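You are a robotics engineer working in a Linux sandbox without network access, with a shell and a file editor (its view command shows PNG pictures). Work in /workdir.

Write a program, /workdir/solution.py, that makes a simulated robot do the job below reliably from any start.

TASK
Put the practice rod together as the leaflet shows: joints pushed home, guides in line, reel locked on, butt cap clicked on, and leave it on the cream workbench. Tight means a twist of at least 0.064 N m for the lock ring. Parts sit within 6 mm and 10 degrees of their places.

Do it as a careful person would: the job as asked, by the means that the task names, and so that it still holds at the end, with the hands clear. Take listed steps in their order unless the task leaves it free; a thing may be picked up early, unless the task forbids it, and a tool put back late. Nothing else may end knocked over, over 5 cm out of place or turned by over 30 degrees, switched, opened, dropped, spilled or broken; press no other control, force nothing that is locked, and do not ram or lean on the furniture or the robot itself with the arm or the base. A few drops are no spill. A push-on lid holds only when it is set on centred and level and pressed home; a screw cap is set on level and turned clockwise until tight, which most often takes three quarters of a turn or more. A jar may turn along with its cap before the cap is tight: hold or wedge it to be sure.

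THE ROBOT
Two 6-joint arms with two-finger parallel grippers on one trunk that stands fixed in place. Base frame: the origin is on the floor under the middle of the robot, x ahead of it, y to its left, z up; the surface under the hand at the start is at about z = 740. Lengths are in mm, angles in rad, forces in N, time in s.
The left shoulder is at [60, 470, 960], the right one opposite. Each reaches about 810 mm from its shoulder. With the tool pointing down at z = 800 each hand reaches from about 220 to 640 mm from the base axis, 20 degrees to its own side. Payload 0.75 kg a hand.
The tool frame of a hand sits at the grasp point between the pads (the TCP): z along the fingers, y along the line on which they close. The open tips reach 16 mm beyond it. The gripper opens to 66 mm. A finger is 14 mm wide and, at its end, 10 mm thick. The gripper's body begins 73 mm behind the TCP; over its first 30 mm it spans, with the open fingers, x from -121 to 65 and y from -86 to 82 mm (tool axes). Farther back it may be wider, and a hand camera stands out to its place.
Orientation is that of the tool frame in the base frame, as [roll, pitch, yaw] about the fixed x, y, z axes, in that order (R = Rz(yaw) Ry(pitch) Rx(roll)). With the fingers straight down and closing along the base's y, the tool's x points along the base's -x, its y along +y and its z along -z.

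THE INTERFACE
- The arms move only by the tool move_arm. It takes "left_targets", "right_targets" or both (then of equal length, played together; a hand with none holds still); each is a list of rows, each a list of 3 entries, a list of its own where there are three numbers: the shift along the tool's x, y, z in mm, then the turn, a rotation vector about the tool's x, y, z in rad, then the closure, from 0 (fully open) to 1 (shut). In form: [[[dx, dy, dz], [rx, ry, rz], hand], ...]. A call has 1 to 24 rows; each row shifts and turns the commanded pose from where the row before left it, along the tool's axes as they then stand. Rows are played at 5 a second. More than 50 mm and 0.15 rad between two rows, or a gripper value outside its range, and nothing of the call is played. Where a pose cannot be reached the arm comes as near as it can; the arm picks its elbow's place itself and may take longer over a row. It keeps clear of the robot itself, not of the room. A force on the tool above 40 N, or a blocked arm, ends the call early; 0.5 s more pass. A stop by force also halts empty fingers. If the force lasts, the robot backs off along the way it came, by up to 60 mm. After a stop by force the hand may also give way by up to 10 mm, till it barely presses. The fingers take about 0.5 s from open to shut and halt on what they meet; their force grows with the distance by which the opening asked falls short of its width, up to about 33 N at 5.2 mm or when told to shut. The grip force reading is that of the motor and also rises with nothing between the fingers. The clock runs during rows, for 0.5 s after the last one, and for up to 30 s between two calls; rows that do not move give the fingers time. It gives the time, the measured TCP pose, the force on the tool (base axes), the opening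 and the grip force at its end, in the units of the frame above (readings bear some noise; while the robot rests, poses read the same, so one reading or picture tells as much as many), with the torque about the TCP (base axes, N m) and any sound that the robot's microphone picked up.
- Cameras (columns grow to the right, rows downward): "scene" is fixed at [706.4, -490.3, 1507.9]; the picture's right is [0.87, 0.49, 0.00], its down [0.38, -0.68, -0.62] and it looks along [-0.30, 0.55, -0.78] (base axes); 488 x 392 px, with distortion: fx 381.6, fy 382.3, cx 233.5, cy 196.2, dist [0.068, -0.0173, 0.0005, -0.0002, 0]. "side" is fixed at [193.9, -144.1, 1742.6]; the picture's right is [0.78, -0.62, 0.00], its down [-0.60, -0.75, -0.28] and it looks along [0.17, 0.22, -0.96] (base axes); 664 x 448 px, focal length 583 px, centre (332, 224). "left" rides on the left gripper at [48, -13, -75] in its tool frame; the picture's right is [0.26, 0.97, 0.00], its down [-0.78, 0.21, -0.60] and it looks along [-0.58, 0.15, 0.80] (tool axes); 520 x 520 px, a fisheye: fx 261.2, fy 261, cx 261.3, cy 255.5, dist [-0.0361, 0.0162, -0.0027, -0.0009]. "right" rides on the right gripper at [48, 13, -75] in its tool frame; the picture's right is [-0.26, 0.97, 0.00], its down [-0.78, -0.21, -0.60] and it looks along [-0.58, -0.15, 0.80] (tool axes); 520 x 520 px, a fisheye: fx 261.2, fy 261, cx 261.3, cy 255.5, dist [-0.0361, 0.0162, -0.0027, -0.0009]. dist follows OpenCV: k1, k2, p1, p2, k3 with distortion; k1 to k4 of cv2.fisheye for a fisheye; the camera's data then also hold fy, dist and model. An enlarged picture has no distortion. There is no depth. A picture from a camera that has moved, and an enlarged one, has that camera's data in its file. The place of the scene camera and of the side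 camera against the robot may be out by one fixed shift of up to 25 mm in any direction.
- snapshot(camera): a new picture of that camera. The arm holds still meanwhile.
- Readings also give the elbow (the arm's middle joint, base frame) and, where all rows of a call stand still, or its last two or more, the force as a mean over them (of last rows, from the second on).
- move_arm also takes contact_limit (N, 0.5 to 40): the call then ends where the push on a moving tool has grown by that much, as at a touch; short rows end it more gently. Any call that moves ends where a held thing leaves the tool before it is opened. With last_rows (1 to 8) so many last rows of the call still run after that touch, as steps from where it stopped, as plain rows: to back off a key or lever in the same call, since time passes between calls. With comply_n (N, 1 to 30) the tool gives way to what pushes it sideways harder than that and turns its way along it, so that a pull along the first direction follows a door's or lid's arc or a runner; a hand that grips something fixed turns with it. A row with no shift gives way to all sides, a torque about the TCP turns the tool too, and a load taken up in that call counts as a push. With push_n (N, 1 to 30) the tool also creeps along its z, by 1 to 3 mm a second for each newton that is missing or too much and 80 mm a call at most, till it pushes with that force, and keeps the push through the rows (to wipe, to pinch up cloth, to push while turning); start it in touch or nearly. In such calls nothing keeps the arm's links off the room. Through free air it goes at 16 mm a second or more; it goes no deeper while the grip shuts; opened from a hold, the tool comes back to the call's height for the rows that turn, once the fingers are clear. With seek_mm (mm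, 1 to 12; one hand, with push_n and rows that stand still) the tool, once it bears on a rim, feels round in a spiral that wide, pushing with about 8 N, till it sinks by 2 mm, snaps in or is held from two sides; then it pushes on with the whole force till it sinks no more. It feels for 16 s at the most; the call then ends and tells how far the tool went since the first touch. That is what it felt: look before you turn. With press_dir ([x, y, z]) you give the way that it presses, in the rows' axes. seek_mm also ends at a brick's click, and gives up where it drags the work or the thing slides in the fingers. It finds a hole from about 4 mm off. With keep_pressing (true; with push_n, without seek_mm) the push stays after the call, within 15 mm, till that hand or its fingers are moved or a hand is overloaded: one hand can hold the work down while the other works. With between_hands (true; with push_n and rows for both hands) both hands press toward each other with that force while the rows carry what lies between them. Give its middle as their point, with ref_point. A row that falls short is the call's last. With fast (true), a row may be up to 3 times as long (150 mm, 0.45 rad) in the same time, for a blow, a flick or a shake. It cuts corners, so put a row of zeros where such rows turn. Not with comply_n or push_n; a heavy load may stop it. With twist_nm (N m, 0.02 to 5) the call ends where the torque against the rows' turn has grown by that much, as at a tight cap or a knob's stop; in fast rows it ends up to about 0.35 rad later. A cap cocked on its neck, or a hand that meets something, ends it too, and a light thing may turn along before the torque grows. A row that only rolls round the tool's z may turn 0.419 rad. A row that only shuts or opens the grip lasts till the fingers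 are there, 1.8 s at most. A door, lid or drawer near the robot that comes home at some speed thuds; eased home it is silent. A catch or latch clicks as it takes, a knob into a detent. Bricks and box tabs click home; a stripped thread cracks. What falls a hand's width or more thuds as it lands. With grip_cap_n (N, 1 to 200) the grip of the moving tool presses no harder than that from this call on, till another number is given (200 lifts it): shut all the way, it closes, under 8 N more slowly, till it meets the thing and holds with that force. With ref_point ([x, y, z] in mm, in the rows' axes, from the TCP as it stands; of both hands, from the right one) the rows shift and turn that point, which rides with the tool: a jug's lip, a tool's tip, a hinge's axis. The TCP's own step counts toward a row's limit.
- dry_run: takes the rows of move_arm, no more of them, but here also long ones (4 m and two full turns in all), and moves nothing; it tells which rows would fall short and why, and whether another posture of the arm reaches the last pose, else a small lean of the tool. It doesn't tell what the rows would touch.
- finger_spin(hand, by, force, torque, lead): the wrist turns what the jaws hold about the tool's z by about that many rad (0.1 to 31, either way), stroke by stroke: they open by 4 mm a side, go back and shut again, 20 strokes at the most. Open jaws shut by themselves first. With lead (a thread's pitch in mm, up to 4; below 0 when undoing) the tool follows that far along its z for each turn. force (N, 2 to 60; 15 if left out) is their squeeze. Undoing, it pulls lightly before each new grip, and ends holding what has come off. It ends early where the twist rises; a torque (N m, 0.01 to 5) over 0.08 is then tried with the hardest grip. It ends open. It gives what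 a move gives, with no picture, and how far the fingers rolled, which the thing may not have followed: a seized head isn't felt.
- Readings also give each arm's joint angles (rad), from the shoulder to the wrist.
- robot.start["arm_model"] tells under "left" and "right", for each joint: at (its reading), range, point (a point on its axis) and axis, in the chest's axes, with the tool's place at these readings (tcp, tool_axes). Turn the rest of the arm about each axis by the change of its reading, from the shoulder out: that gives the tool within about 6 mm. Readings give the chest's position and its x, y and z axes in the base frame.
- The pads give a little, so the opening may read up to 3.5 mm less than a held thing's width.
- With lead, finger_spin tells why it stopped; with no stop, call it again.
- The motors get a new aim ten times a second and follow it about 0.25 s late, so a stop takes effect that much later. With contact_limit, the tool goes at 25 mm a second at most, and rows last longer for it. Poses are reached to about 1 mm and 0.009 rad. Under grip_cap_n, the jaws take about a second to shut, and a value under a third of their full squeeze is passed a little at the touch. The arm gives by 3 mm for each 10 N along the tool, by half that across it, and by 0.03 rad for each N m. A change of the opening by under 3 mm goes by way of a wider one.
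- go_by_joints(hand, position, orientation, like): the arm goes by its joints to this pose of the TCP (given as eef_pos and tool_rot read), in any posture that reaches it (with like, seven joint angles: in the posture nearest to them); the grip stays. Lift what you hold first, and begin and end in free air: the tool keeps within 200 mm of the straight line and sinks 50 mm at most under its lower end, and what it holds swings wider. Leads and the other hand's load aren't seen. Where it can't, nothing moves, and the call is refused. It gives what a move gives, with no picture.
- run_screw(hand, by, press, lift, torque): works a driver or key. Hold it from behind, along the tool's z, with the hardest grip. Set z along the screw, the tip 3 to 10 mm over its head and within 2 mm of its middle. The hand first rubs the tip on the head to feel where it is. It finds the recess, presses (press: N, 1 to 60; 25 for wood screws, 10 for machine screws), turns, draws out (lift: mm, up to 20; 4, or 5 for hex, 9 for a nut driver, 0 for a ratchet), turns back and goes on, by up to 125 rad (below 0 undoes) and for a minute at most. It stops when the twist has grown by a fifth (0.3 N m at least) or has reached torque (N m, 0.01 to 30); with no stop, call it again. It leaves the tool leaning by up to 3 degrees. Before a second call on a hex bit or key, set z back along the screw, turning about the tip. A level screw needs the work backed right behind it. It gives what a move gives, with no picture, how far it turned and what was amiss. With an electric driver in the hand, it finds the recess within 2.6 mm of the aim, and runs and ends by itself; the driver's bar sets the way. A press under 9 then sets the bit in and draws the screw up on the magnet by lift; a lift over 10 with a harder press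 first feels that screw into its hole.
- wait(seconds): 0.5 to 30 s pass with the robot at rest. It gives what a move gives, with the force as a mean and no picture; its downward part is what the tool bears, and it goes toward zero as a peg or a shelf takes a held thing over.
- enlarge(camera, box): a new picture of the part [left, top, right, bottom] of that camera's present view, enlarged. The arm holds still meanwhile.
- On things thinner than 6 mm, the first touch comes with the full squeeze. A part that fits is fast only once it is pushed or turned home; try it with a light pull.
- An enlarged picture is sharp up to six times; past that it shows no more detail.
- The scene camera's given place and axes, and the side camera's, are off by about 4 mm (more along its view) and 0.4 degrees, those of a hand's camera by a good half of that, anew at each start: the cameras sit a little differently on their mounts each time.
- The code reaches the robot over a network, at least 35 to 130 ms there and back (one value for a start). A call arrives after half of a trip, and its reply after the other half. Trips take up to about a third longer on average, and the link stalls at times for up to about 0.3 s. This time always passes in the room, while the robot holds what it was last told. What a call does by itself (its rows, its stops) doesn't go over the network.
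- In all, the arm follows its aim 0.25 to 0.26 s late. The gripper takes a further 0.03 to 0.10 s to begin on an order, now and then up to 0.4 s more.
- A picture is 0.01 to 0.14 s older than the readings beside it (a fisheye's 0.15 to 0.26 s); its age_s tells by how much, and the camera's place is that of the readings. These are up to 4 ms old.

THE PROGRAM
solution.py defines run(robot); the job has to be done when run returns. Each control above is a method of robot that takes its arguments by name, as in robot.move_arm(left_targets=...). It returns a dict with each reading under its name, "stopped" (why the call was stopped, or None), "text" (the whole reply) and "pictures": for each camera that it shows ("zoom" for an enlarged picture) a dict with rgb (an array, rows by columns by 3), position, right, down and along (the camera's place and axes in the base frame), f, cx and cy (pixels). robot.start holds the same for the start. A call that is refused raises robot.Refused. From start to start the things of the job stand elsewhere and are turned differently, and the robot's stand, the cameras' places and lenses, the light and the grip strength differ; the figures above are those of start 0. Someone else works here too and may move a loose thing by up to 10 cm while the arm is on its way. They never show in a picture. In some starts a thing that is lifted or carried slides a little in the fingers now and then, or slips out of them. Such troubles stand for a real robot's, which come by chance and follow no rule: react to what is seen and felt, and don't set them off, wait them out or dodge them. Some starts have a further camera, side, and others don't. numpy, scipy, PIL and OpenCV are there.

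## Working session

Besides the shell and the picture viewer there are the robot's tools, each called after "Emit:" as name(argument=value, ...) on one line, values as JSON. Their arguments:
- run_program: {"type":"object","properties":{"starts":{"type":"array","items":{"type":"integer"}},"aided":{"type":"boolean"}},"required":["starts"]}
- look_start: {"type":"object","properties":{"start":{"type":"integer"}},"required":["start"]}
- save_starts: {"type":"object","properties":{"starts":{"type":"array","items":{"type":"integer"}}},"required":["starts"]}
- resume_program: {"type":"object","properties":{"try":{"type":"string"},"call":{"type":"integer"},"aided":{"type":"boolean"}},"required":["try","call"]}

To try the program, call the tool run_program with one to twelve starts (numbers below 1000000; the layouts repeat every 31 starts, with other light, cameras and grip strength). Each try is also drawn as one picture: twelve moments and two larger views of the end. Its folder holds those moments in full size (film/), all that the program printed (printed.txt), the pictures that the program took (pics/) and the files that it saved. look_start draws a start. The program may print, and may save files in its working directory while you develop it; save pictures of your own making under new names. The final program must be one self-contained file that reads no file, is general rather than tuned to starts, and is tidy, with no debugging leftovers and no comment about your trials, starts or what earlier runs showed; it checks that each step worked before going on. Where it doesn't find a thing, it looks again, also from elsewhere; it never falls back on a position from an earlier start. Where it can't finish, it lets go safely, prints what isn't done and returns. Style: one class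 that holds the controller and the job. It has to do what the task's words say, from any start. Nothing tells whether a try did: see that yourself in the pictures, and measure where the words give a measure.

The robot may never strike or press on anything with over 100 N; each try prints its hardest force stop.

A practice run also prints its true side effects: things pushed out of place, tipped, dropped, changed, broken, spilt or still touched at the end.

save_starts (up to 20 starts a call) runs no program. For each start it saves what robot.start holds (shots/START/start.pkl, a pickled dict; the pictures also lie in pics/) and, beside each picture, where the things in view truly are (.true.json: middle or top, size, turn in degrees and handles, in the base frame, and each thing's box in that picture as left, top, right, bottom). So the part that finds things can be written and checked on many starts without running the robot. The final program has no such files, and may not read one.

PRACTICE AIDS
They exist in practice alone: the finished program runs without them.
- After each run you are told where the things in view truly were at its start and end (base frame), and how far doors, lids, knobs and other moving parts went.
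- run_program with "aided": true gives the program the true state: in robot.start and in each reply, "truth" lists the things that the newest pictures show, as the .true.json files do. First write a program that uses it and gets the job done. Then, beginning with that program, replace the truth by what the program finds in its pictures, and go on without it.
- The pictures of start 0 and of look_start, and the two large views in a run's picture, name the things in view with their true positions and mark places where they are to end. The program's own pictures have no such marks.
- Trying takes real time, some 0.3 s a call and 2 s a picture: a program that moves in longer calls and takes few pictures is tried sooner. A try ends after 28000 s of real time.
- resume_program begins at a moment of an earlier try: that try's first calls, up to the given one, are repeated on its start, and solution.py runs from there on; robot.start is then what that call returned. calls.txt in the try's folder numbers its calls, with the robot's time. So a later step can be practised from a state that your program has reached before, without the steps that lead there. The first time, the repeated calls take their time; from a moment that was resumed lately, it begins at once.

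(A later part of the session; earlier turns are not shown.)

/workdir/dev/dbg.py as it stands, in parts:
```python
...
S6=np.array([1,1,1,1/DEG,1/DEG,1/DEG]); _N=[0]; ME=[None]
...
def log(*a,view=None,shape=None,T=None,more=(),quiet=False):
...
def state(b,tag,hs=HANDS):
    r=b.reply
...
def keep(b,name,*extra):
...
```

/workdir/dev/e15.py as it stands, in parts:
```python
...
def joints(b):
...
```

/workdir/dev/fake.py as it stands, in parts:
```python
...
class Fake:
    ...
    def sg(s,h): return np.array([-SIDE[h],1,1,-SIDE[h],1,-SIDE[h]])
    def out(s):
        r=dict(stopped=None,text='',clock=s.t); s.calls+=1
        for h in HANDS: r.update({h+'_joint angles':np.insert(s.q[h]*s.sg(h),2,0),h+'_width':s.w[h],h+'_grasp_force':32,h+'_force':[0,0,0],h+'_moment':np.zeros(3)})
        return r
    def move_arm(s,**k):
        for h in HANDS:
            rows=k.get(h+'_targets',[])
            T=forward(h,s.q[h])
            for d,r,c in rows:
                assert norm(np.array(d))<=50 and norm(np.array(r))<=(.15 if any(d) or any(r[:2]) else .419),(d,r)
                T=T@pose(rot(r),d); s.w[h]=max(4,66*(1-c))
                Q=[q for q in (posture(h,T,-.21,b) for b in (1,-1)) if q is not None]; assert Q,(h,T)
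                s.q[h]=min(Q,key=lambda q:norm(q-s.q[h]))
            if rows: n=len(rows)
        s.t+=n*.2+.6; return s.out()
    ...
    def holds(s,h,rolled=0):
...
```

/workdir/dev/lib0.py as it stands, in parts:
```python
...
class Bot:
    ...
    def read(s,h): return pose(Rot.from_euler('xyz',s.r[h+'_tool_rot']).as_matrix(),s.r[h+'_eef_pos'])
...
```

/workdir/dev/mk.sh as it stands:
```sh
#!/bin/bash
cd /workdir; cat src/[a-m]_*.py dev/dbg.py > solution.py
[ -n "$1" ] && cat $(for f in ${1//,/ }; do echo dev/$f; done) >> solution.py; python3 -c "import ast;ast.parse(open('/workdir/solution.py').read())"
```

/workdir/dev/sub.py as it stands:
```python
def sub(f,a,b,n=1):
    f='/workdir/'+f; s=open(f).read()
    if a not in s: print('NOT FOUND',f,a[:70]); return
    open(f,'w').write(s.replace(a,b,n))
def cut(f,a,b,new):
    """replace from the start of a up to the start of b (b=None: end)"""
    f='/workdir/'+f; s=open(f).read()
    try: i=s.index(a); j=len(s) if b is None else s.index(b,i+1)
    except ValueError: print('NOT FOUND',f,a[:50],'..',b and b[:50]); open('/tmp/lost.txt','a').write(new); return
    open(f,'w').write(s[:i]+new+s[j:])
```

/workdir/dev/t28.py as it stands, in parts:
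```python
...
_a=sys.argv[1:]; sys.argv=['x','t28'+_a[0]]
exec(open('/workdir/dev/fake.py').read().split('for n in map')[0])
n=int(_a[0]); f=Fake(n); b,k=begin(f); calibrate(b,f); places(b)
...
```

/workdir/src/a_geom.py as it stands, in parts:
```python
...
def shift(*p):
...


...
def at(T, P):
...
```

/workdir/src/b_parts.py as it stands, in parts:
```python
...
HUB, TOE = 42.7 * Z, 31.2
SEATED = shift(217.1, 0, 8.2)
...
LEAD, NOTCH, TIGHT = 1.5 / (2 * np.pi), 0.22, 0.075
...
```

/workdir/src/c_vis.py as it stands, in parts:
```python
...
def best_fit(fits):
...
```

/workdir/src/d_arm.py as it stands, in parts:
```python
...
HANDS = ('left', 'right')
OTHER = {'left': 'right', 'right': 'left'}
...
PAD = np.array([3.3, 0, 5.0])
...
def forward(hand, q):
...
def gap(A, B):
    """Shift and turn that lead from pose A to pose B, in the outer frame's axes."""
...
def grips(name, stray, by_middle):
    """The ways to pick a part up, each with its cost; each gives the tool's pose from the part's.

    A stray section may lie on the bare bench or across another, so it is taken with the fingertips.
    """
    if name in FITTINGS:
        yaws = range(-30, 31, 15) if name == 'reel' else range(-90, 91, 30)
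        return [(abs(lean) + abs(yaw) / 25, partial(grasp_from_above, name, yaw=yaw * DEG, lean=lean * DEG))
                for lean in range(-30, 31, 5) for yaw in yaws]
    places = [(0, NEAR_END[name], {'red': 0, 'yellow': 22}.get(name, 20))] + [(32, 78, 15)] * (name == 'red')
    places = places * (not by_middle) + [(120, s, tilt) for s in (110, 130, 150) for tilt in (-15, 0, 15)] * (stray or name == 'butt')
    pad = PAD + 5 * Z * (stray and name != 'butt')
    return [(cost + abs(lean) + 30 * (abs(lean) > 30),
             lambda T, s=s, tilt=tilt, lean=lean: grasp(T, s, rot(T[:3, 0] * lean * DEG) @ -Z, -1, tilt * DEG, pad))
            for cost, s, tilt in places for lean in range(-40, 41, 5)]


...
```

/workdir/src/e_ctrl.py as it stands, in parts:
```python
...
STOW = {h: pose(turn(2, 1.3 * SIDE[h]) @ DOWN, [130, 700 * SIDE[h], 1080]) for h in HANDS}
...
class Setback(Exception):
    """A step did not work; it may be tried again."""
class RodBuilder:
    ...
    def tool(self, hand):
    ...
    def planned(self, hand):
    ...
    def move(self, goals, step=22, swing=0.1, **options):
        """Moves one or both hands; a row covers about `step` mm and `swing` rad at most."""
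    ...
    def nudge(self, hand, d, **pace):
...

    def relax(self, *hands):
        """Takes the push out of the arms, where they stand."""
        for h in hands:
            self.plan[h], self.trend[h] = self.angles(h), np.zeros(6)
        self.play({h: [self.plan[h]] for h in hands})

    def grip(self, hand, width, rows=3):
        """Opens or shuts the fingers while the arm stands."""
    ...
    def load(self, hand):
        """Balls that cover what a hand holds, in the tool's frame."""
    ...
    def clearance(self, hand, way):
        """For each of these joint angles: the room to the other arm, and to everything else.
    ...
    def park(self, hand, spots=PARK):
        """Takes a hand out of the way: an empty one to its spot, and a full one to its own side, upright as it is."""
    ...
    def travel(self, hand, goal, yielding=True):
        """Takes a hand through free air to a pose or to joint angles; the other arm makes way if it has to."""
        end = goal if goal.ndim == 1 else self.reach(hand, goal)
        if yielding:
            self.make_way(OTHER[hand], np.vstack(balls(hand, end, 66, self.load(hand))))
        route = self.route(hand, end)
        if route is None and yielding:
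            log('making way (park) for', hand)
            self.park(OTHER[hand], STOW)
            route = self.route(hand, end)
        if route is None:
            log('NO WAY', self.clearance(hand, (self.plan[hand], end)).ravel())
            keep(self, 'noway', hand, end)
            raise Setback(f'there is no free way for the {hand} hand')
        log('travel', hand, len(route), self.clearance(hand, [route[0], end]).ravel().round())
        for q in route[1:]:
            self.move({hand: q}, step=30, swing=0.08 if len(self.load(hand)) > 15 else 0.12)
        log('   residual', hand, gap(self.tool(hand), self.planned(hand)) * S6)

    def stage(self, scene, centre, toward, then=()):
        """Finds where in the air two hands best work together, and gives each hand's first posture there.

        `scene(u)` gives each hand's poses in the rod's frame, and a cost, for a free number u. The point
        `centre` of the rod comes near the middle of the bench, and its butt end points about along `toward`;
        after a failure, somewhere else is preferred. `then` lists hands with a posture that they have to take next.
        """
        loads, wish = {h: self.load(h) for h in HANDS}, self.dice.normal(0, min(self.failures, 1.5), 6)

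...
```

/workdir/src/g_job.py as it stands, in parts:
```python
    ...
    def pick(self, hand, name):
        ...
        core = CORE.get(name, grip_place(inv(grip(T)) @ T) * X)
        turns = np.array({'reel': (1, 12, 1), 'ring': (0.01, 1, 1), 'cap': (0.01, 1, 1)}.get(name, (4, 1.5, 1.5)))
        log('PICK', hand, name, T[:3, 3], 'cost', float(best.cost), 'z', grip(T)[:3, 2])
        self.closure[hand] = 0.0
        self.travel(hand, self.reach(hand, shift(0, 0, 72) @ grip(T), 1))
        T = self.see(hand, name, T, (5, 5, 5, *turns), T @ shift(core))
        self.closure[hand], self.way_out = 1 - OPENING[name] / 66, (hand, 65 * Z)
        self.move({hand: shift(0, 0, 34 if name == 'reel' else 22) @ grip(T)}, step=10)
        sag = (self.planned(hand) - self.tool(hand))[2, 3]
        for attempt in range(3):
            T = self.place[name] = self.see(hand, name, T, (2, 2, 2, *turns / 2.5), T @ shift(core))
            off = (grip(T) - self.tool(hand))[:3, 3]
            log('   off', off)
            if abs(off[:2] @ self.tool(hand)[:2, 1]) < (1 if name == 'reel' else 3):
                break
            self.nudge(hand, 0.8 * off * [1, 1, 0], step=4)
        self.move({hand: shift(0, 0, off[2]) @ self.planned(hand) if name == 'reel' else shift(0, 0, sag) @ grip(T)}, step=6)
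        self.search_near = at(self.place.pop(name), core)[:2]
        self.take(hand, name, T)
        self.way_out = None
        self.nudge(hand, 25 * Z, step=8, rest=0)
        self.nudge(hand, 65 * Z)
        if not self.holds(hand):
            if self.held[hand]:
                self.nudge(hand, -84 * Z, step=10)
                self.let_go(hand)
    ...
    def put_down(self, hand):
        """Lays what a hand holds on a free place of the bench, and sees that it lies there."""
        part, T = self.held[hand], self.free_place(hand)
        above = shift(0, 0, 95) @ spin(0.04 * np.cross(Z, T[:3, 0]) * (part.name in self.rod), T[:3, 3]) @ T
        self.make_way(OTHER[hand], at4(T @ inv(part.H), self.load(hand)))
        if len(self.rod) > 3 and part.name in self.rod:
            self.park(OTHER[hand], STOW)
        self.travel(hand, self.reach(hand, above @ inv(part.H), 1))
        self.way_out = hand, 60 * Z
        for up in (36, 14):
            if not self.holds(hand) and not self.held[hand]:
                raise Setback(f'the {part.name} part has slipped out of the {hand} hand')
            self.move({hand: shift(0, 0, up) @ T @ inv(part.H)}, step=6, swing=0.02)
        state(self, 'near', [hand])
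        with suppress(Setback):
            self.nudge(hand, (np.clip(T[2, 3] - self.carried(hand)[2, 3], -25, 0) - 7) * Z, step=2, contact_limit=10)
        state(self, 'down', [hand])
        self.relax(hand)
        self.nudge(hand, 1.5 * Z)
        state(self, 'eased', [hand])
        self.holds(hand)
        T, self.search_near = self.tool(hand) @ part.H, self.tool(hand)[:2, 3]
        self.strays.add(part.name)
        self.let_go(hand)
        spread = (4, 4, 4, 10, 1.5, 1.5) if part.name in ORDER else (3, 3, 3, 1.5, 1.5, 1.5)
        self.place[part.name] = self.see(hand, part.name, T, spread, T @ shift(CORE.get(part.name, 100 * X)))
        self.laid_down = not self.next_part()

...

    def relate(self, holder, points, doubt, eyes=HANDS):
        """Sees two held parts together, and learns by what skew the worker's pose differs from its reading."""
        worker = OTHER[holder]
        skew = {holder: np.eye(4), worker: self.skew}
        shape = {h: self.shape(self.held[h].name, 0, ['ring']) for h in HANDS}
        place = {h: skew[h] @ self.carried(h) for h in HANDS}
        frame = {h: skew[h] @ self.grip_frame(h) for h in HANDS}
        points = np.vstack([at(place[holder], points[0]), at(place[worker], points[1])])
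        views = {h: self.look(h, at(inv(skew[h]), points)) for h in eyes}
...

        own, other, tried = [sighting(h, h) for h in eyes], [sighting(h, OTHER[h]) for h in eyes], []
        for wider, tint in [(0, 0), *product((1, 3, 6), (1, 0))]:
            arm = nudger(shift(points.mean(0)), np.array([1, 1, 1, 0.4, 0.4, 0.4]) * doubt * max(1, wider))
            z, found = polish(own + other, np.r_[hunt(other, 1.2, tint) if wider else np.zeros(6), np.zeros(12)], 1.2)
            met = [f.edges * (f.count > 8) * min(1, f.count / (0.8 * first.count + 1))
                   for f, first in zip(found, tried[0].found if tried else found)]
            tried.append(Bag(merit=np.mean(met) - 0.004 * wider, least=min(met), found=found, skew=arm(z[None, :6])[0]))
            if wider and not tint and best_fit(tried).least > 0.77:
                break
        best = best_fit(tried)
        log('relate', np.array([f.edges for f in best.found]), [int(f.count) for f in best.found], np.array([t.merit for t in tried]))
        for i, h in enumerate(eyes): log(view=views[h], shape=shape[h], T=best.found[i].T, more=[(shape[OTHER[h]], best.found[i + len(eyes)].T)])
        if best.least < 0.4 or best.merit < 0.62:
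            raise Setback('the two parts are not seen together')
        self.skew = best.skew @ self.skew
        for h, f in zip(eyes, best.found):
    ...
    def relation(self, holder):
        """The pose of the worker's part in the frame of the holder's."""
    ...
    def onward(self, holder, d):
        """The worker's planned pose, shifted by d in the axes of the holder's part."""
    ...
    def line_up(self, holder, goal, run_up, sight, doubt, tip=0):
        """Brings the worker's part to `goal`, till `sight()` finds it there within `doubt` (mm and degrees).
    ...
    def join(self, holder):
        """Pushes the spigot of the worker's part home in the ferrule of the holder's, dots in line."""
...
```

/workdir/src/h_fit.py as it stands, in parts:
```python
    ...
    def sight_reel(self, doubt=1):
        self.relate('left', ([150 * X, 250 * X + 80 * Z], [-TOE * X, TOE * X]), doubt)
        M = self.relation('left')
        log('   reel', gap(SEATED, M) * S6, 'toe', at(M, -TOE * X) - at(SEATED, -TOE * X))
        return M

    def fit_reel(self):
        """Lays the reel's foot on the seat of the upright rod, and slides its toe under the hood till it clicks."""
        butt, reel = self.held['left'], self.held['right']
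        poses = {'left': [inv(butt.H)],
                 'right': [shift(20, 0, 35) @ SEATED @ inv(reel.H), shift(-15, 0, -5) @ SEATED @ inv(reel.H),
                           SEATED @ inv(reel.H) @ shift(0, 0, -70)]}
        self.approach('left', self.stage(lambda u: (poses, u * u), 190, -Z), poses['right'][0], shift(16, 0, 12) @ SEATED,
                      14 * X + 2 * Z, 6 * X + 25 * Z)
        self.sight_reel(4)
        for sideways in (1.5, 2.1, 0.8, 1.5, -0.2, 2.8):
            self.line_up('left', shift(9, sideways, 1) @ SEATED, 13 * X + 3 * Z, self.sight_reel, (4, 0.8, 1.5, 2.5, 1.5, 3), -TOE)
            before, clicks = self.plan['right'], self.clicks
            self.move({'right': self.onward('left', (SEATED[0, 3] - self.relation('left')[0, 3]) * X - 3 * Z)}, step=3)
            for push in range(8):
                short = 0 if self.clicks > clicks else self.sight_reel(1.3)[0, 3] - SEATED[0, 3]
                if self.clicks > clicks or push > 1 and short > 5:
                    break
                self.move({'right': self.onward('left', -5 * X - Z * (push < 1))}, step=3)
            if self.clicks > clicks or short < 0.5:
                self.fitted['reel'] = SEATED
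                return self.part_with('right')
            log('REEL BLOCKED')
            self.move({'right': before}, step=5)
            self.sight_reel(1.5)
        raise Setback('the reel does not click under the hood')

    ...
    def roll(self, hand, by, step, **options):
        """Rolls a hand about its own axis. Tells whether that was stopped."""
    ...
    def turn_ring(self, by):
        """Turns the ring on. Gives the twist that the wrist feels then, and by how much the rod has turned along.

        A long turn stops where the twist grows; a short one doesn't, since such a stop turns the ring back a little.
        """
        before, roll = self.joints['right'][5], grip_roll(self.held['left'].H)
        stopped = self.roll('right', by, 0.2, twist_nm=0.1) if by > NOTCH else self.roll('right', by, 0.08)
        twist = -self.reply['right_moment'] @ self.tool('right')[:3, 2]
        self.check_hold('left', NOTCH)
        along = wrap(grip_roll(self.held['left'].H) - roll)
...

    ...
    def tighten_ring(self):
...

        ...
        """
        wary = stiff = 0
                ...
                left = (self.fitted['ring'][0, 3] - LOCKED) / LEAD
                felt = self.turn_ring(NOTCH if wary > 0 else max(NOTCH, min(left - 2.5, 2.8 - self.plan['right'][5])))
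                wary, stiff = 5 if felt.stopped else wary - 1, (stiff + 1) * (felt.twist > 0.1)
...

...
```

```bash
cd /workdir; cat > dev/reelstat.py <<'E'
import glob,re,sys
for d in sorted(glob.glob('/workdir/runs/0[34]*')):
    try: L=open(d+'/log.txt').read().split('\n')
    except: continue
    o=[];on=False
    for l in L:
        m=re.search(r'  reel \[(.*?)\] toe \[(.*?)\]',l)
        if m:
            g=list(map(float,m.group(1).split())); t=list(map(float,m.group(2).split()))
            on=True
            if t[0]<5.5: o.append('%.1f/%.1f/%.1f(%.0f,%.0f,%.0f)'%(*t,*g[3:]))
        elif on and 'SOUND' in l: o.append('SNAP')
        elif 'REEL BLOCKED' in l: o.append('BLOCKED')
        elif 'DONE reel' in l: on=False
    if o: print(d[-12:],' '.join(o[:14]))
E
python3 dev/reelstat.py | cut -c1-330
```

```text
s/031_start5 3.7/-0.3/-0.2(0,-0,-0) 3.9/-0.4/-0.1(1,-1,-0) 3.7/-0.8/-0.2(1,-1,0) 3.7/-0.8/-0.1(1,-3,1) 3.7/-1.1/-0.1(1,-3,1) 3.8/-1.2/-0.1(1,-4,1) 3.2/-2.2/-0.5(0,-5,2) 3.2/-2.6/-0.6(0,-6,2) BLOCKED 1.6/1.1/-0.5(-0,0,-2) 0.9/1.1/-0.6(-0,-1,-2) SNAP -0.3/1.3/-0.6(0,-0,-0) -0.6/0.6/-0.8(-0,-0,0)
s/032_start3 3.3/0.2/-0.3(-0,-0,1) 0.4/0.1/-0.4(0,-1,1) 0.1/-0.1/-0.4(0,-1,1) SNAP -0.6/0.6/0.1(0,0,0) -0.3/1.0/0.3(1,0,0) SNAP SNAP
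s/032_start8 4.6/-0.5/0.2(0,-0,-1) 4.6/-0.6/0.2(1,-1,-1) 4.6/-0.8/0.2(1,-1,-1) 4.6/-0.7/0.3(1,-1,-2) 4.7/-0.8/0.3(1,-2,-2) 4.6/-1.1/0.2(1,-2,-2) 4.7/-0.8/0.3(1,-2,-2) 4.5/-1.2/0.2(1,-3,-2) BLOCKED 1.5/1.6/0.3(0,0,-1) 1.0/1.1/0.2(-0,-1,0) SNAP 0.6/1.8/0.6(1,0,-0) 0.2/1.3/0.6(-0,0,0)
/037_start25 1.4/-0.6/-0.3(0,-0,0) 0.2/-0.7/-0.2(0,-0,0) -0.0/-0.7/-0.2(0,-1,0) -0.7/-0.1/0.0(1,0,0) -0.7/-0.1/-0.0(1,0,0) -0.7/-0.2/0.0(1,0,0) -0.7/-0.3/0.0(1,0,0) -0.7/-0.2/-0.0(1,0,0) -0.6/-0.2/-0.0(1,0,-0)
s/037_start8 4.3/0.0/0.3(0,-0,-0) 4.2/-0.1/0.4(0,-1,0) 4.2/-0.3/0.3(0,-1,1) 4.1/-0.5/0.3(1,-2,1) 4.1/-0.7/0.4(0,-2,1) 4.0/-1.0/0.3(0,-3,1) 4.0/-1.2/0.3(0,-3,1) 3.9/-1.2/0.4(1,-3,1) BLOCKED 3.5/0.9/0.4(-0,0,-0) 1.1/1.4/0.3(-0,-0,0) SNAP 0.2/1.3/0.7(0,0,0) 0.1/1.2/0.7(0,0,1)
/039_start11 3.7/0.2/0.1(-0,-0,-0) 3.2/-0.4/-0.2(-0,-1,0) 3.6/-0.3/-0.0(-0,-1,0) 3.7/-0.4/0.1(0,-1,0) 3.6/-0.7/0.1(0,-2,0) 3.7/-1.0/0.1(0,-2,0) 3.7/-1.3/0.1(0,-3,0) 3.7/-1.6/0.1(0,-3,0) BLOCKED 2.6/1.2/-0.7(-0,-0,-0) 2.6/1.2/-0.6(0,-1,-0) 2.8/1.1/-0.5(0,-1,0) 2.9/1.0/-0.5(0,-2,0) SNAP
s/039_start4 4.1/1.0/-0.0(1,0,-1) 2.3/0.6/0.1(1,-0,-1) 0.9/1.1/0.1(2,-0,-2) -0.2/0.6/0.3(1,0,0) -0.1/0.5/0.3(1,0,0) -0.1/0.5/0.3(2,0,0) -0.1/0.5/0.3(2,0,-0) -0.1/0.5/0.3(2,0,-0) -0.1/0.5/0.4(2,0,0)
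s/039_start5 3.4/-1.3/-0.4(-1,-1,1) 3.0/-1.9/-0.8(-2,-1,1) 3.0/-2.1/-0.8(-2,-2,1) 3.0/-2.1/-0.8(-1,-2,1) 3.0/-2.2/-0.8(-1,-2,1) 3.4/-1.9/-0.5(-1,-3,1) 3.3/-1.9/-0.6(-1,-3,1) 3.4/-2.0/-0.5(-0,-4,0) BLOCKED 3.2/0.8/-0.7(-1,-0,0) SNAP -0.3/0.5/-0.5(-1,-0,1) -0.9/-0.2/-0.6(-1,-0,1) SNAP
s/039_start8 4.1/-0.1/0.5(-0,-0,1) 4.0/-0.1/0.5(-0,-1,1) 4.0/-0.3/0.5(-0,-1,1) 4.0/-0.5/0.4(-0,-2,1) 4.0/-0.7/0.5(0,-2,1) 3.9/-0.6/0.4(0,-3,1) 4.0/-0.8/0.4(0,-3,1) 4.0/-1.0/0.4(0,-4,1) BLOCKED 4.2/0.1/0.4(-1,-0,0) 4.1/0.0/0.4(-0,-0,1) 4.0/-0.0/0.3(-0,-1,1) 3.9/-0.2/0.4(-0,-2,1) 3.9/-0.4/0.4(0,-2,1)
/043_start48 2.9/-0.0/-0.2(0,-0,1) 0.3/-0.0/-0.2(0,-0,1) SNAP
/043_start63 3.9/0.5/0.1(-0,0,-1) 1.2/1.2/0.3(0,0,-0) 0.9/0.8/0.1(-0,-1,0) SNAP
/043_start66 4.8/1.8/-0.3(-0,-0,0) 3.4/1.6/-0.4(-0,-1,-0) 3.8/1.7/-0.2(0,-1,-0) 3.7/1.3/-0.1(0,-2,-0) SNAP
/044_start74 4.3/3.1/0.1(1,-0,-0) 4.3/2.2/-0.1(1,-1,-0) SNAP
/044_start82 4.3/0.5/0.1(0,0,1) 4.4/0.0/-0.0(1,-0,0) 4.4/-0.4/-0.0(1,-1,0) 4.2/-0.7/0.1(1,-1,0) 4.1/-1.4/0.1(1,-1,1) 4.2/-2.0/0.0(1,-2,1) 4.1/-2.5/0.1(1,-2,1) 4.1/-3.0/0.1(1,-3,1) BLOCKED 4.2/2.9/-0.0(0,-1,1) 4.2/2.0/-0.0(1,-1,1) SNAP
```

```bash
cd /workdir; awk '/def put_down/,/def hand_over/' bak/src_ctx8/g_job.py | sed -n 8,32p; grep -h -A4 " near " runs/04[0-4]*/log.txt | grep -E " near | down | eased | see " | cut -c1-150 | head -60
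```

```text
        self.travel(hand, self.reach(hand, above @ inv(part.H), 1))
        self.way_out = hand, 60 * Z
        for up in (32, -3):
            if not self.holds(hand) and not self.held[hand]:
                raise Setback(f'the {part.name} part has slipped out of the {hand} hand')
            self.move({hand: shift(0, 0, up) @ T @ inv(part.H)}, step=6, swing=0.02)
        state(self, 'down', [hand])
        self.relax(hand)
        self.nudge(hand, 1.5 * Z)
        state(self, 'eased', [hand])
        self.holds(hand)
        T, self.search_near = self.tool(hand) @ part.H, self.tool(hand)[:2, 3]
        self.strays.add(part.name)
        self.let_go(hand)
        spread = (4, 4, 4, 10, 1.5, 1.5) if part.name in ORDER else (3, 3, 3, 1.5, 1.5, 1.5)
        self.place[part.name] = self.see(hand, part.name, T, spread, T @ shift(CORE.get(part.name, 100 * X)))
        self.laid_down = not self.next_part()

    def hand_over(self, giver, wanted):
 207.6  near left p [340.58  40.15 774.39] lag [ -4.68   3.98   6.76  -5.22 -13.45  -4.82] F [-3.5, 5.8, 3.3] w 28.20 25.30  
 209.0  down left p [340.35  40.62 769.57] lag [0. 0. 0. 0. 0. 0.] F [4.8, -10.5, -2.0] w 28.20 24.70 stopped in row 4 (left hand): the force on the t
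 211.3  eased left p [337.92  41.12 768.27] lag [  2.18 -24.19  -0.89  -0.79   2.55   4.77] F [8.5, -18.4, -6.3] w 28.20 24.80  
 216.0 [40] see left ring 0.88 0.00 113 [ -0.01  -0.64 -10.61  -0.72  -0.04  -0.  ]
 793.8  near right p [ 493.36 -334.75  777.18] lag [-2.58  2.84  0.34 -7.41 -4.27 -5.1 ] F [0.1, -0.6, 2.4] w 23.90 25.10  
 795.8  down right p [ 492.53 -335.2   769.23] lag [0. 0. 0. 0. 0. 0.] F [2.8, 1.7, -0.3] w 23.90 25.10 stopped in row 7 (right hand): the force on th
 798.0  eased right p [ 494.54 -333.78  776.85] lag [ -0.73 -22.42  -2.34  -5.62   8.14   7.69] F [1.3, 2.2, -7.1] w 23.90 25.10  
 803.1 [156] see right butt 1.10 0.85 197 [  1.28   1.19 -12.94  -2.74  -4.87   0.27]
2057.8  near left p [381.65 474.47 776.59] lag [-5.06 -0.86 -2.28  1.29 -5.04  1.5 ] F [-1.2, -0.4, 7.1] w 23.60 24.90  
2060.6  down left p [384.7  473.54 765.23] lag [0. 0. 0. 0. 0. 0.] F [-3.8, 1.9, 3.7] w 24.00 25.00 stopped in row 11 (left hand): the force on the to
2062.9  eased left p [388.91 472.89 770.15] lag [ -0.39 -25.23  -0.89   0.79   3.36   1.33] F [2.5, 0.1, -9.0] w 24.10 25.00  
2074.6 [367] see left butt 0.85 0.65 651 [  0.08  -0.24 -15.61   1.54  17.85   0.25]
 177.4  near left p [403.63 -28.93 783.2 ] lag [-2.62  1.21 11.25 -1.62 -8.76 -7.3 ] F [1.7, -3.4, 2.1] w 60.90 27.80  
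 179.7  down left p [402.33 -25.54 767.71] lag [0. 0. 0. 0. 0. 0.] F [8.3, -15.6, -0.3] w 60.90 28.30 stopped in row 8 (left hand): the force on the t
 181.9  eased left p [401.63 -23.09 768.26] lag [ -0.82 -27.95   3.13  -1.55 -12.1    0.5 ] F [1.5, -1.1, -5.5] w 60.90 27.90  
 186.7 [29] see left reel 0.96 0.36 252 [-1.17  0.33 -1.11 -0.24 -1.45 -0.18]
 748.8  near right p [ 481.62 -267.33  773.47] lag [  0.59 -19.64  17.23 -14.25 -10.71  -4.43] F [-15.0, -7.1, 3.3] w 23.80 27.90  
 751.5  down right p [ 481.3  -266.44  764.88] lag [0. 0. 0. 0. 0. 0.] F [10.5, 4.0, 3.7] w 23.80 27.90 stopped in row 11 (right hand): the force on t
 753.7  eased right p [ 479.29 -267.74  772.23] lag [ -0.07 -18.65 -17.28   0.49  10.71  -1.94] F [11.4, 5.2, -6.2] w 23.80 27.70  
 758.5 [142] see right butt 1.00 0.36 214 [  0.51  -1.06  -9.56 -15.5   18.94   0.05]
 898.5  near right p [ 470.03 -481.65  771.95] lag [ 0.01 12.68 -7.58 -9.03  2.46  9.18] F [-8.8, -1.2, 3.1] w 17.00 28.60  
 901.1  down right p [ 469.3  -481.98  763.08] lag [0. 0. 0. 0. 0. 0.] F [-4.8, -0.6, 0.5] w 17.00 28.10 stopped in row 10 (right hand): the force on 
 903.3  eased right p [ 468.51 -481.02  763.85] lag [ -0.83 -26.05   6.27  -0.64  -0.1   -4.56] F [11.0, 0.3, -6.0] w 17.00 27.90  
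 908.3 [167] see right butt 1.02 0.75 227 [-6.1  -1.88 -6.17 -3.7  11.73 -2.05]
2342.7  near left p [436.95 466.92 777.85] lag [  4.76   4.98 -15.33  -6.57  -3.5    7.1 ] F [-9.8, 0.1, 5.9] w 24.00 28.60  
2345.8  down left p [440.92 466.82 763.9 ] lag [0. 0. 0. 0. 0. 0.] F [1.4, 0.3, 3.8] w 24.00 28.10 stopped in row 12 (left hand): the force on the too
2347.9  eased left p [444.05 466.88 772.34] lag [ -0.53 -25.14  -8.91   0.92   5.55   2.88] F [2.3, 0.3, -7.7] w 24.00 27.90  
2354.8 [414] see left butt 0.88 0.63 646 [  1.7   -0.36 -23.26   4.84  52.6    1.15]
```

```bash
cd /workdir/dev; cp -r ../src ../bak/src_ctx9; cat > /tmp/ed.py <<'E'
from sub import *
# ring stroke
sub('src/h_fit.py',"max(NOTCH, min(left - 2.5, 2.8 - self.plan['right'][5])))","max(NOTCH, min(left - 2.5, 2.8 - self.plan['right'][5])))")
sub('src/h_fit.py',"self.roll('right', by, 0.2, twist_nm=0.1)","self.roll('right', by, 0.25, twist_nm=0.1)")
sub('dev/fake.py',"            T=forward(h,s.q[h])\n","            T=forward(h,s.q[h]); assert len(rows)<=24\n")
# travel retry
cut('src/e_ctrl.py',"        route = self.route(hand, end)\n        if route is None and yielding:","    def stage(",'''        for _ in range(3):
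            route = self.route(hand, end)
            if route is None and yielding:
                log('making way (park) for', hand)
                self.park(OTHER[hand], STOW)
                route = self.route(hand, end)
            if route is None:
                log('NO WAY', self.clearance(hand, (self.plan[hand], end)).ravel())
                keep(self, 'noway', hand, end)
                break
            log('travel', hand, len(route), self.clearance(hand, [route[0], end]).ravel().round())
            try:
                for q in route[1:]:
                    self.move({hand: q}, step=30, swing=0.08 if len(self.load(hand)) > 15 else 0.12)
                log('   residual', hand, gap(self.tool(hand), self.planned(hand)) * S6)
                return
            except Setback:
                log('SHORT', self.joints[hand], end)
                if self.reply['stopped']:
                    raise
        raise Setback(f'there is no free way for the {hand} hand')

''')
# lower
sub('src/e_ctrl.py','''    def relax(self, *hands):''','''    def lower(self, hand, goal, beyond=0):
        """Lowers a hand to a pose, and in small steps so far beyond it, but only till it bears on something."""
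        sag, free = (self.planned(hand) - self.tool(hand))[2, 3], self.reply[hand + '_force'][2]
        self.move({hand: shift(0, 0, max(0, sag)) @ goal}, step=6)
        for _ in range(10):
            above = self.tool(hand)[2, 3] - goal[2, 3] + beyond
            log('   lower', above, self.reply[hand + '_force'][2] - free)
            if above < 2 or self.reply[hand + '_force'][2] > free + 8:
                return
            self.nudge(hand, -min(above, 3) * Z)

    def relax(self, *hands):''')
sub('src/g_job.py',"        sag = (self.planned(hand) - self.tool(hand))[2, 3]\n","")
sub('src/g_job.py',"""        self.move({hand: shift(0, 0, off[2]) @ self.planned(hand) if name == 'reel' else shift(0, 0, sag) @ grip(T)}, step=6)
""","""        self.lower(hand, shift(0, 0, (grip(T) - self.planned(hand))[2, 3]) @ self.planned(hand) if name == 'reel' else grip(T))
""")
cut('src/g_job.py',"        for up in (36, 14):","        self.holds(hand)\n        T, self.search_near",'''        for up in (36, 20):
            if not self.holds(hand) and not self.held[hand]:
                raise Setback(f'the {part.name} part has slipped out of the {hand} hand')
            self.move({hand: shift(0, 0, up) @ T @ inv(part.H)}, step=6, swing=0.02)
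        self.lower(hand, shift(0, 0, 7) @ T @ inv(part.H), 17)
        state(self, 'down', [hand])
''')
sub('src/d_arm.py',"pad = PAD + 5 * Z * (stray and name != 'butt')","pad = PAD + stray * (3 if name == 'butt' else 5) * Z")
sub('src/d_arm.py',"A stray section may lie","A stray rod part may lie")
# relate threshold
sub('src/g_job.py',"def relate(self, holder, points, doubt, eyes=HANDS):","def relate(self, holder, points, doubt, eyes=HANDS, enough=0.77):")
sub('src/g_job.py',"best_fit(tried).least > 0.77","best_fit(tried).least > enough")
sub('src/h_fit.py',"[-TOE * X, TOE * X]), doubt)","[-TOE * X, TOE * X]), doubt, enough=0.68)")
cut('src/h_fit.py',"        for sideways in (1.5","            if self.clicks > clicks or short < 0.5",'''        for sideways in (1.9, 2.5, 1.2, 1.9, 0, 3.2):
            self.line_up('left', shift(9, sideways, 1) @ SEATED, 13 * X + 3 * Z, self.sight_reel, (4, 0.8, 1.5, 2.5, 1.5, 3), -TOE)
            before, clicks = self.plan['right'], self.clicks
            self.move({'right': self.onward('left', (SEATED[0, 3] - self.relation('left')[0, 3]) * X - 3 * Z)}, step=3)
            for push in range(8):
                if self.clicks > clicks:
                    break
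                short, aslant, _ = at(inv(SEATED) @ self.sight_reel(1.3), -TOE * X) + TOE * X
                if push > 1 and (short > 5 or short > 3 and aslant < sideways - 2):
                    break
                self.move({'right': self.onward('left', [-5, np.clip(sideways - 0.4 - aslant, -1, 1.5), -(push < 1)])}, step=3)
''')
E
PYTHONPATH=. python3 /tmp/ed.py; ./mk.sh; sed -n '/def fit_reel/,/def sight_end/p' ../src/h_fit.py; python3 fake.py 9
```

```text
    def fit_reel(self):
        """Lays the reel's foot on the seat of the upright rod, and slides its toe under the hood till it clicks."""
        butt, reel = self.held['left'], self.held['right']
        poses = {'left': [inv(butt.H)],
                 'right': [shift(20, 0, 35) @ SEATED @ inv(reel.H), shift(-15, 0, -5) @ SEATED @ inv(reel.H),
                           SEATED @ inv(reel.H) @ shift(0, 0, -70)]}
        self.approach('left', self.stage(lambda u: (poses, u * u), 190, -Z), poses['right'][0], shift(16, 0, 12) @ SEATED,
                      14 * X + 2 * Z, 6 * X + 25 * Z)
        self.sight_reel(4)
        for sideways in (1.9, 2.5, 1.2, 1.9, 0, 3.2):
            self.line_up('left', shift(9, sideways, 1) @ SEATED, 13 * X + 3 * Z, self.sight_reel, (4, 0.8, 1.5, 2.5, 1.5, 3), -TOE)
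            before, clicks = self.plan['right'], self.clicks
            self.move({'right': self.onward('left', (SEATED[0, 3] - self.relation('left')[0, 3]) * X - 3 * Z)}, step=3)
            for push in range(8):
                if self.clicks > clicks:
                    break
                short, aslant, _ = at(inv(SEATED) @ self.sight_reel(1.3), -TOE * X) + TOE * X
                if push > 1 and (short > 5 or short > 3 and aslant < sideways - 2):
                    break
                self.move({'right': self.onward('left', [-5, np.clip(sideways - 0.4 - aslant, -1, 1.5), -(push < 1)])}, step=3)
            if self.clicks > clicks or short < 0.5:
                self.fitted['reel'] = SEATED
                return self.part_with('right')
            log('REEL BLOCKED')
            self.move({'right': before}, step=5)
            self.sight_reel(1.5)
        raise Setback('the reel does not click under the hood')

    def sight_end(self, doubt=1):
9 ok sim 723 cpu 74 st 2 2 1 2 1 2 1 3 2 4 5 2 1 7 4 11 look 3 picks lring:-20 rbutt:0 rreel:0 rring:0 rcap:10 free -107 -94
```

Emit:
run_program(starts=[102,76])

```text
start 102: the program ran to its end; ended at 1074 s after 533 calls; force stops 0; side effects: practice butt is still touched; practice ring is still touched; practice second does not stay where it was left; practice tip does not stay where it was left; picture: runs/045_start102/film.png
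truly, at the start (base frame, mm): cream workbench top [525.0, -20.0, 740.0], turned -90.0 degrees; red-banded rod section middle [434.0, 248.0, 764.0], turned -56.0 degrees; yellow-banded rod section middle [383.0, 214.0, 764.0], turned 120.0 degrees; green-banded rod section middle [492.0, 280.0, 765.0], turned -59.0 degrees; blue-banded rod section middle [409.0, 230.0, 758.0], turned 31.0 degrees; white-banded rod section middle [473.0, 269.0, 766.0], turned 122.0 degrees; cork-gripped butt section middle [542.0, -161.0, 766.0], turned -91.0 degrees; small fly reel middle [435.0, -76.0, 758.0], turned 163.0 degrees; lock ring middle [497.0, 70.0, 748.0], turned 126.0 degrees; butt cap middle [425.0, 19.0, 750.0], turned -77.0 degrees; blue small fly reel spool middle [429.0, -79.0, 775.0], turned to 0.0 degrees (shut 0.0, open 360.0); section rest middle [438.0, 247.0, 754.0], turned -59.0 degrees; blue small fly reel drag knob middle [429.0, -78.0, 743.0], turned to 0.0 degrees (shut 0.0, open 300.0); grip rest middle [542.0, -151.0, 752.0], turned -91.0 degrees
truly, at the end (base frame, mm): cream workbench top [525.0, -20.0, 740.0], turned -90.0 degrees; red-banded rod section middle [577.0, 971.0, 1181.0], turned -176.0 degrees; yellow-banded rod section middle [557.0, 796.0, 1149.0], turned -175.0 degrees; green-banded rod section middle [537.0, 624.0, 1118.0], turned -175.0 degrees; blue-banded rod section middle [519.0, 452.0, 1088.0], turned -176.0 degrees; white-banded rod section middle [499.0, 280.0, 1057.0], turned -176.0 degrees; cork-gripped butt section middle [470.0, 72.0, 1012.0], turned -176.0 degrees; small fly reel middle [491.0, -15.0, 1030.0], turned -177.0 degrees; lock ring middle [456.0, -44.0, 990.0], turned 11.0 degrees; butt cap middle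 [425.0, 19.0, 750.0], turned -77.0 degrees; blue small fly reel drag knob middle [484.0, -17.0, 1045.0], turned to 0.0 degrees (shut 0.0, open 300.0); blue small fly reel spool middle [508.0, -17.0, 1024.0], turned to 0.7 degrees (shut 0.0, open 360.0); grip rest middle [541.0, -152.0, 752.0], turned -91.0 degrees; leaflet middle [721.0, -3.0, 873.0], turned -94.0 degrees; section rest middle [438.0, 247.0, 754.0], turned -59.0 degrees
truly, parts that move: blue small fly reel spool turns from 0 (shut) to 360 (open) degrees: 0 at the start, 0 to 0 on the way, 0 at the end; blue small fly reel drag knob turns from 0 (shut) to 300 (open) degrees: 0 at the start, 0 to 0 on the way, 0 at the end; blue small fly reel spool turns from 0 (shut) to 360 (open) degrees: 0 at the start, 0 to 0 on the way, 0 at the end; blue small fly reel drag knob turns from 0 (shut) to 300 (open) degrees: 0 at the start, 0 to 0 on the way, 0 at the end; blue small fly reel spool turns from 0 (shut) to 360 (open) degrees: -0 at the start, -0 to -0 on the way, -0 at the end; blue small fly reel drag knob turns from 0 (shut) to 300 (open) degrees: 0 at the start, 0 to 0 on the way, 0 at the end; blue small fly reel spool turns from 0 (shut) to 360 (open) degrees: 0.1 at the start, 0.1 to 0.1 on the way, 0.1 at the end; blue small fly reel drag knob turns from 0 (shut) to 300 (open) degrees: 0 at the start, 0 to 0 on the way, 0 at the end
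CRASH TypeError("bad operand type for unary -: 'list'")

start 76: the program ran to its end; ended at 1049 s after 493 calls; force stops 0; side effects: practice butt is still touched; practice ring is still touched; picture: runs/045_start76/film.png
truly, at the start (base frame, mm): cream workbench top [525.0, 80.0, 740.0], turned -90.0 degrees; red-banded rod section middle [466.0, 284.0, 764.0], turned -97.0 degrees; yellow-banded rod section middle [405.0, 293.0, 764.0], turned 78.0 degrees; green-banded rod section middle [531.0, 270.0, 765.0], turned -101.0 degrees; blue-banded rod section middle [435.0, 288.0, 758.0], turned -10.0 degrees; white-banded rod section middle [510.0, 274.0, 766.0], turned 81.0 degrees; cork-gripped butt section middle [557.0, -110.0, 766.0], turned -87.0 degrees; small fly reel middle [463.0, 84.0, 758.0], turned 145.0 degrees; lock ring middle [307.0, 133.0, 748.0], turned 52.0 degrees; butt cap middle [439.0, -95.0, 750.0], turned -146.0 degrees; section rest middle [469.0, 282.0, 754.0], turned -100.0 degrees; blue small fly reel spool middle [456.0, 82.0, 775.0], turned to 0.0 degrees (shut 0.0, open 360.0); grip rest middle [557.0, -100.0, 752.0], turned -87.0 degrees
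truly, at the end (base frame, mm): cream workbench top [525.0, 80.0, 740.0], turned -90.0 degrees; red-banded rod section middle [569.0, 903.0, 1372.0], turned -170.0 degrees; yellow-banded rod section middle [546.0, 740.0, 1306.0], turned -169.0 degrees; green-banded rod section middle [523.0, 578.0, 1240.0], turned -169.0 degrees; blue-banded rod section middle [501.0, 416.0, 1176.0], turned -170.0 degrees; white-banded rod section middle [479.0, 254.0, 1109.0], turned -169.0 degrees; cork-gripped butt section middle [446.0, 61.0, 1023.0], turned -168.0 degrees; small fly reel middle [465.0, -29.0, 1023.0], turned -170.0 degrees; lock ring middle [430.0, -48.0, 978.0], turned 116.0 degrees; butt cap middle [439.0, -95.0, 750.0], turned -146.0 degrees; blue small fly reel spool middle [481.0, -30.0, 1017.0], turned to 0.8 degrees (shut 0.0, open 360.0); blue small fly reel drag knob middle [457.0, -33.0, 1037.0], turned to 0.0 degrees (shut 0.0, open 300.0); grip rest middle [555.0, -102.0, 752.0], turned -85.0 degrees; leaflet middle [725.0, 39.0, 873.0], turned -87.0 degrees; section rest middle [469.0, 282.0, 754.0], turned -100.0 degrees
truly, parts that move: blue small fly reel spool turns from 0 (shut) to 360 (open) degrees: 0 at the start, 0 to 0 on the way, 0 at the end; blue small fly reel drag knob turns from 0 (shut) to 300 (open) degrees: 0 at the start, 0 to 0 on the way, 0 at the end; blue small fly reel spool turns from 0 (shut) to 360 (open) degrees: 0 at the start, 0 to 0 on the way, 0 at the end; blue small fly reel drag knob turns from 0 (shut) to 300 (open) degrees: 0 at the start, 0 to 0 on the way, 0 at the end; blue small fly reel spool turns from 0 (shut) to 360 (open) degrees: 0 at the start, 0 to 0 on the way, 0 at the end; blue small fly reel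 drag knob turns from 0 (shut) to 300 (open) degrees: 0 at the start, 0 to 0 on the way, 0 at the end; blue small fly reel spool turns from 0 (shut) to 360 (open) degrees: 0.4 at the start, 0.4 to 0.4 on the way, 0.4 at the end; blue small fly reel drag knob turns from 0 (shut) to 300 (open) degrees: 0 at the start, 0 to 0 on the way, 0 at the end
CRASH TypeError("bad operand type for unary -: 'list'")
```

```bash
cd /workdir/dev; cat > /tmp/ed.py <<'E'
from sub import *
sub('src/h_fit.py',"twist = -self.reply['right_moment'] @ self.tool('right')[:3, 2]","twist = self.reply['right_moment'] @ -self.tool('right')[:3, 2]")
sub('dev/fake.py',"h+'_moment':np.zeros(3)}","h+'_moment':[0.,0.,0.]}")
sub('dev/fake.py',"np.insert(s.q[h]*s.sg(h),2,0),","np.insert(s.q[h]*s.sg(h),2,0).tolist(),")
E
PYTHONPATH=. python3 /tmp/ed.py; ./mk.sh; cd ..; for r in 045_start102 045_start76; do echo == $r; grep -E "SETBACK|DONE|MISSED|BLOCKED|SOUND|TROUBLE|SHORT|lower|  down|   roll" runs/$r/log.txt | cut -c1-150; done; python3 dev/reelstat.py | tail -2
```

```text
== 045_start102
 134.3  DONE yellow 39
 155.0     lower 1.51 0.60
 200.0     lower 0.91 1.60
 237.8  SOUND snap ['heard: snap']
 245.4  DONE yellow 103
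 288.6     lower 3.41 -1.00
 289.8     lower -0.60 -0.20
 328.3  SOUND snap ['heard: snap']
 335.4  DONE green 158
 365.3  SHORT [-1.08  0.28  1.92 -0.47 -0.01 -0.78] [-0.64  0.51  1.64  0.13  1.32  0.33]
 374.1     lower 2.21 0.30
 375.4     lower 0.10 -1.00
 415.8  SOUND snap ['heard: snap']
 423.5  DONE blue 213
 460.5     lower -2.67 0.80
 505.2  SOUND snap ['heard: snap']
 506.2  SETBACK 1 the dots of the blue and white parts are out of line join < step < attempt
 514.3  SOUND pop ['heard: pop']
 554.4  SOUND snap ['heard: snap']
 561.9  DONE white 299
 652.7     lower 0.96 0.60
 690.5  SETBACK 1 the dot of the butt part is turned away from both cameras join < step < attempt
 749.1  MISSED
 785.7  SOUND snap ['heard: snap']
 794.7  DONE butt 404
 857.1     lower 0.37 -0.80
 862.1  SETBACK 1 stopped in row 4 (right hand): the held thing left the tool; the commanded pose is now the measured one play < move < nudge < pick <
 886.1     lower 1.61 4.20
 941.5  SOUND snap ['heard: snap']
 945.5  DONE reel 469
 964.7     lower 3.79 1.40
 965.9     lower -0.05 1.20
1022.1  SETBACK 1 the ring does not reach the thread fit_ring < step < attempt
1066.2     roll -1.51 -2.48 False Mz 0.023
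1073.7     roll 5.30 2.79 False Mz -0.038
== 045_start76
 127.2  DONE yellow 38
 190.8     lower 1.27 -0.50
 239.9     lower 0.85 1.10
 283.6  SOUND snap ['heard: snap']
 291.4  DONE yellow 136
 333.5     lower 2.04 0.50
 334.8     lower -0.02 -0.40
 375.2  SOUND snap ['heard: snap']
 382.5  DONE green 190
 427.5     lower 1.42 -1.40
 467.1  MISSED
 506.1  SOUND snap ['heard: snap']
 513.8  DONE blue 262
 562.6     lower 0.41 -0.90
 604.3  SOUND snap ['heard: snap']
 612.8  DONE white 315
 694.7     lower 2.66 0.70
 696.0     lower 0.19 2.90
 748.4  SOUND snap ['heard: snap']
 756.3  DONE butt 385
 818.5     lower -0.31 1.50
 888.9  REEL BLOCKED
 951.2  SOUND snap ['heard: snap']
 955.6  DONE reel 451
 972.7     lower 2.13 0.40
 974.0     lower -0.15 -1.00
1039.5     roll -4.02 -2.43 False Mz 0.042
1048.7     roll 5.29 2.85 False Mz -0.013
045_start102 0.9/1.2/0.2(0,0,1) SNAP
/045_start76 4.2/0.2/0.1(0,-1,0) 4.1/-1.0/0.1(0,-1,1) 3.9/-1.1/0.1(0,-1,1) BLOCKED 1.1/1.4/-0.0(-0,-0,1) SNAP
```

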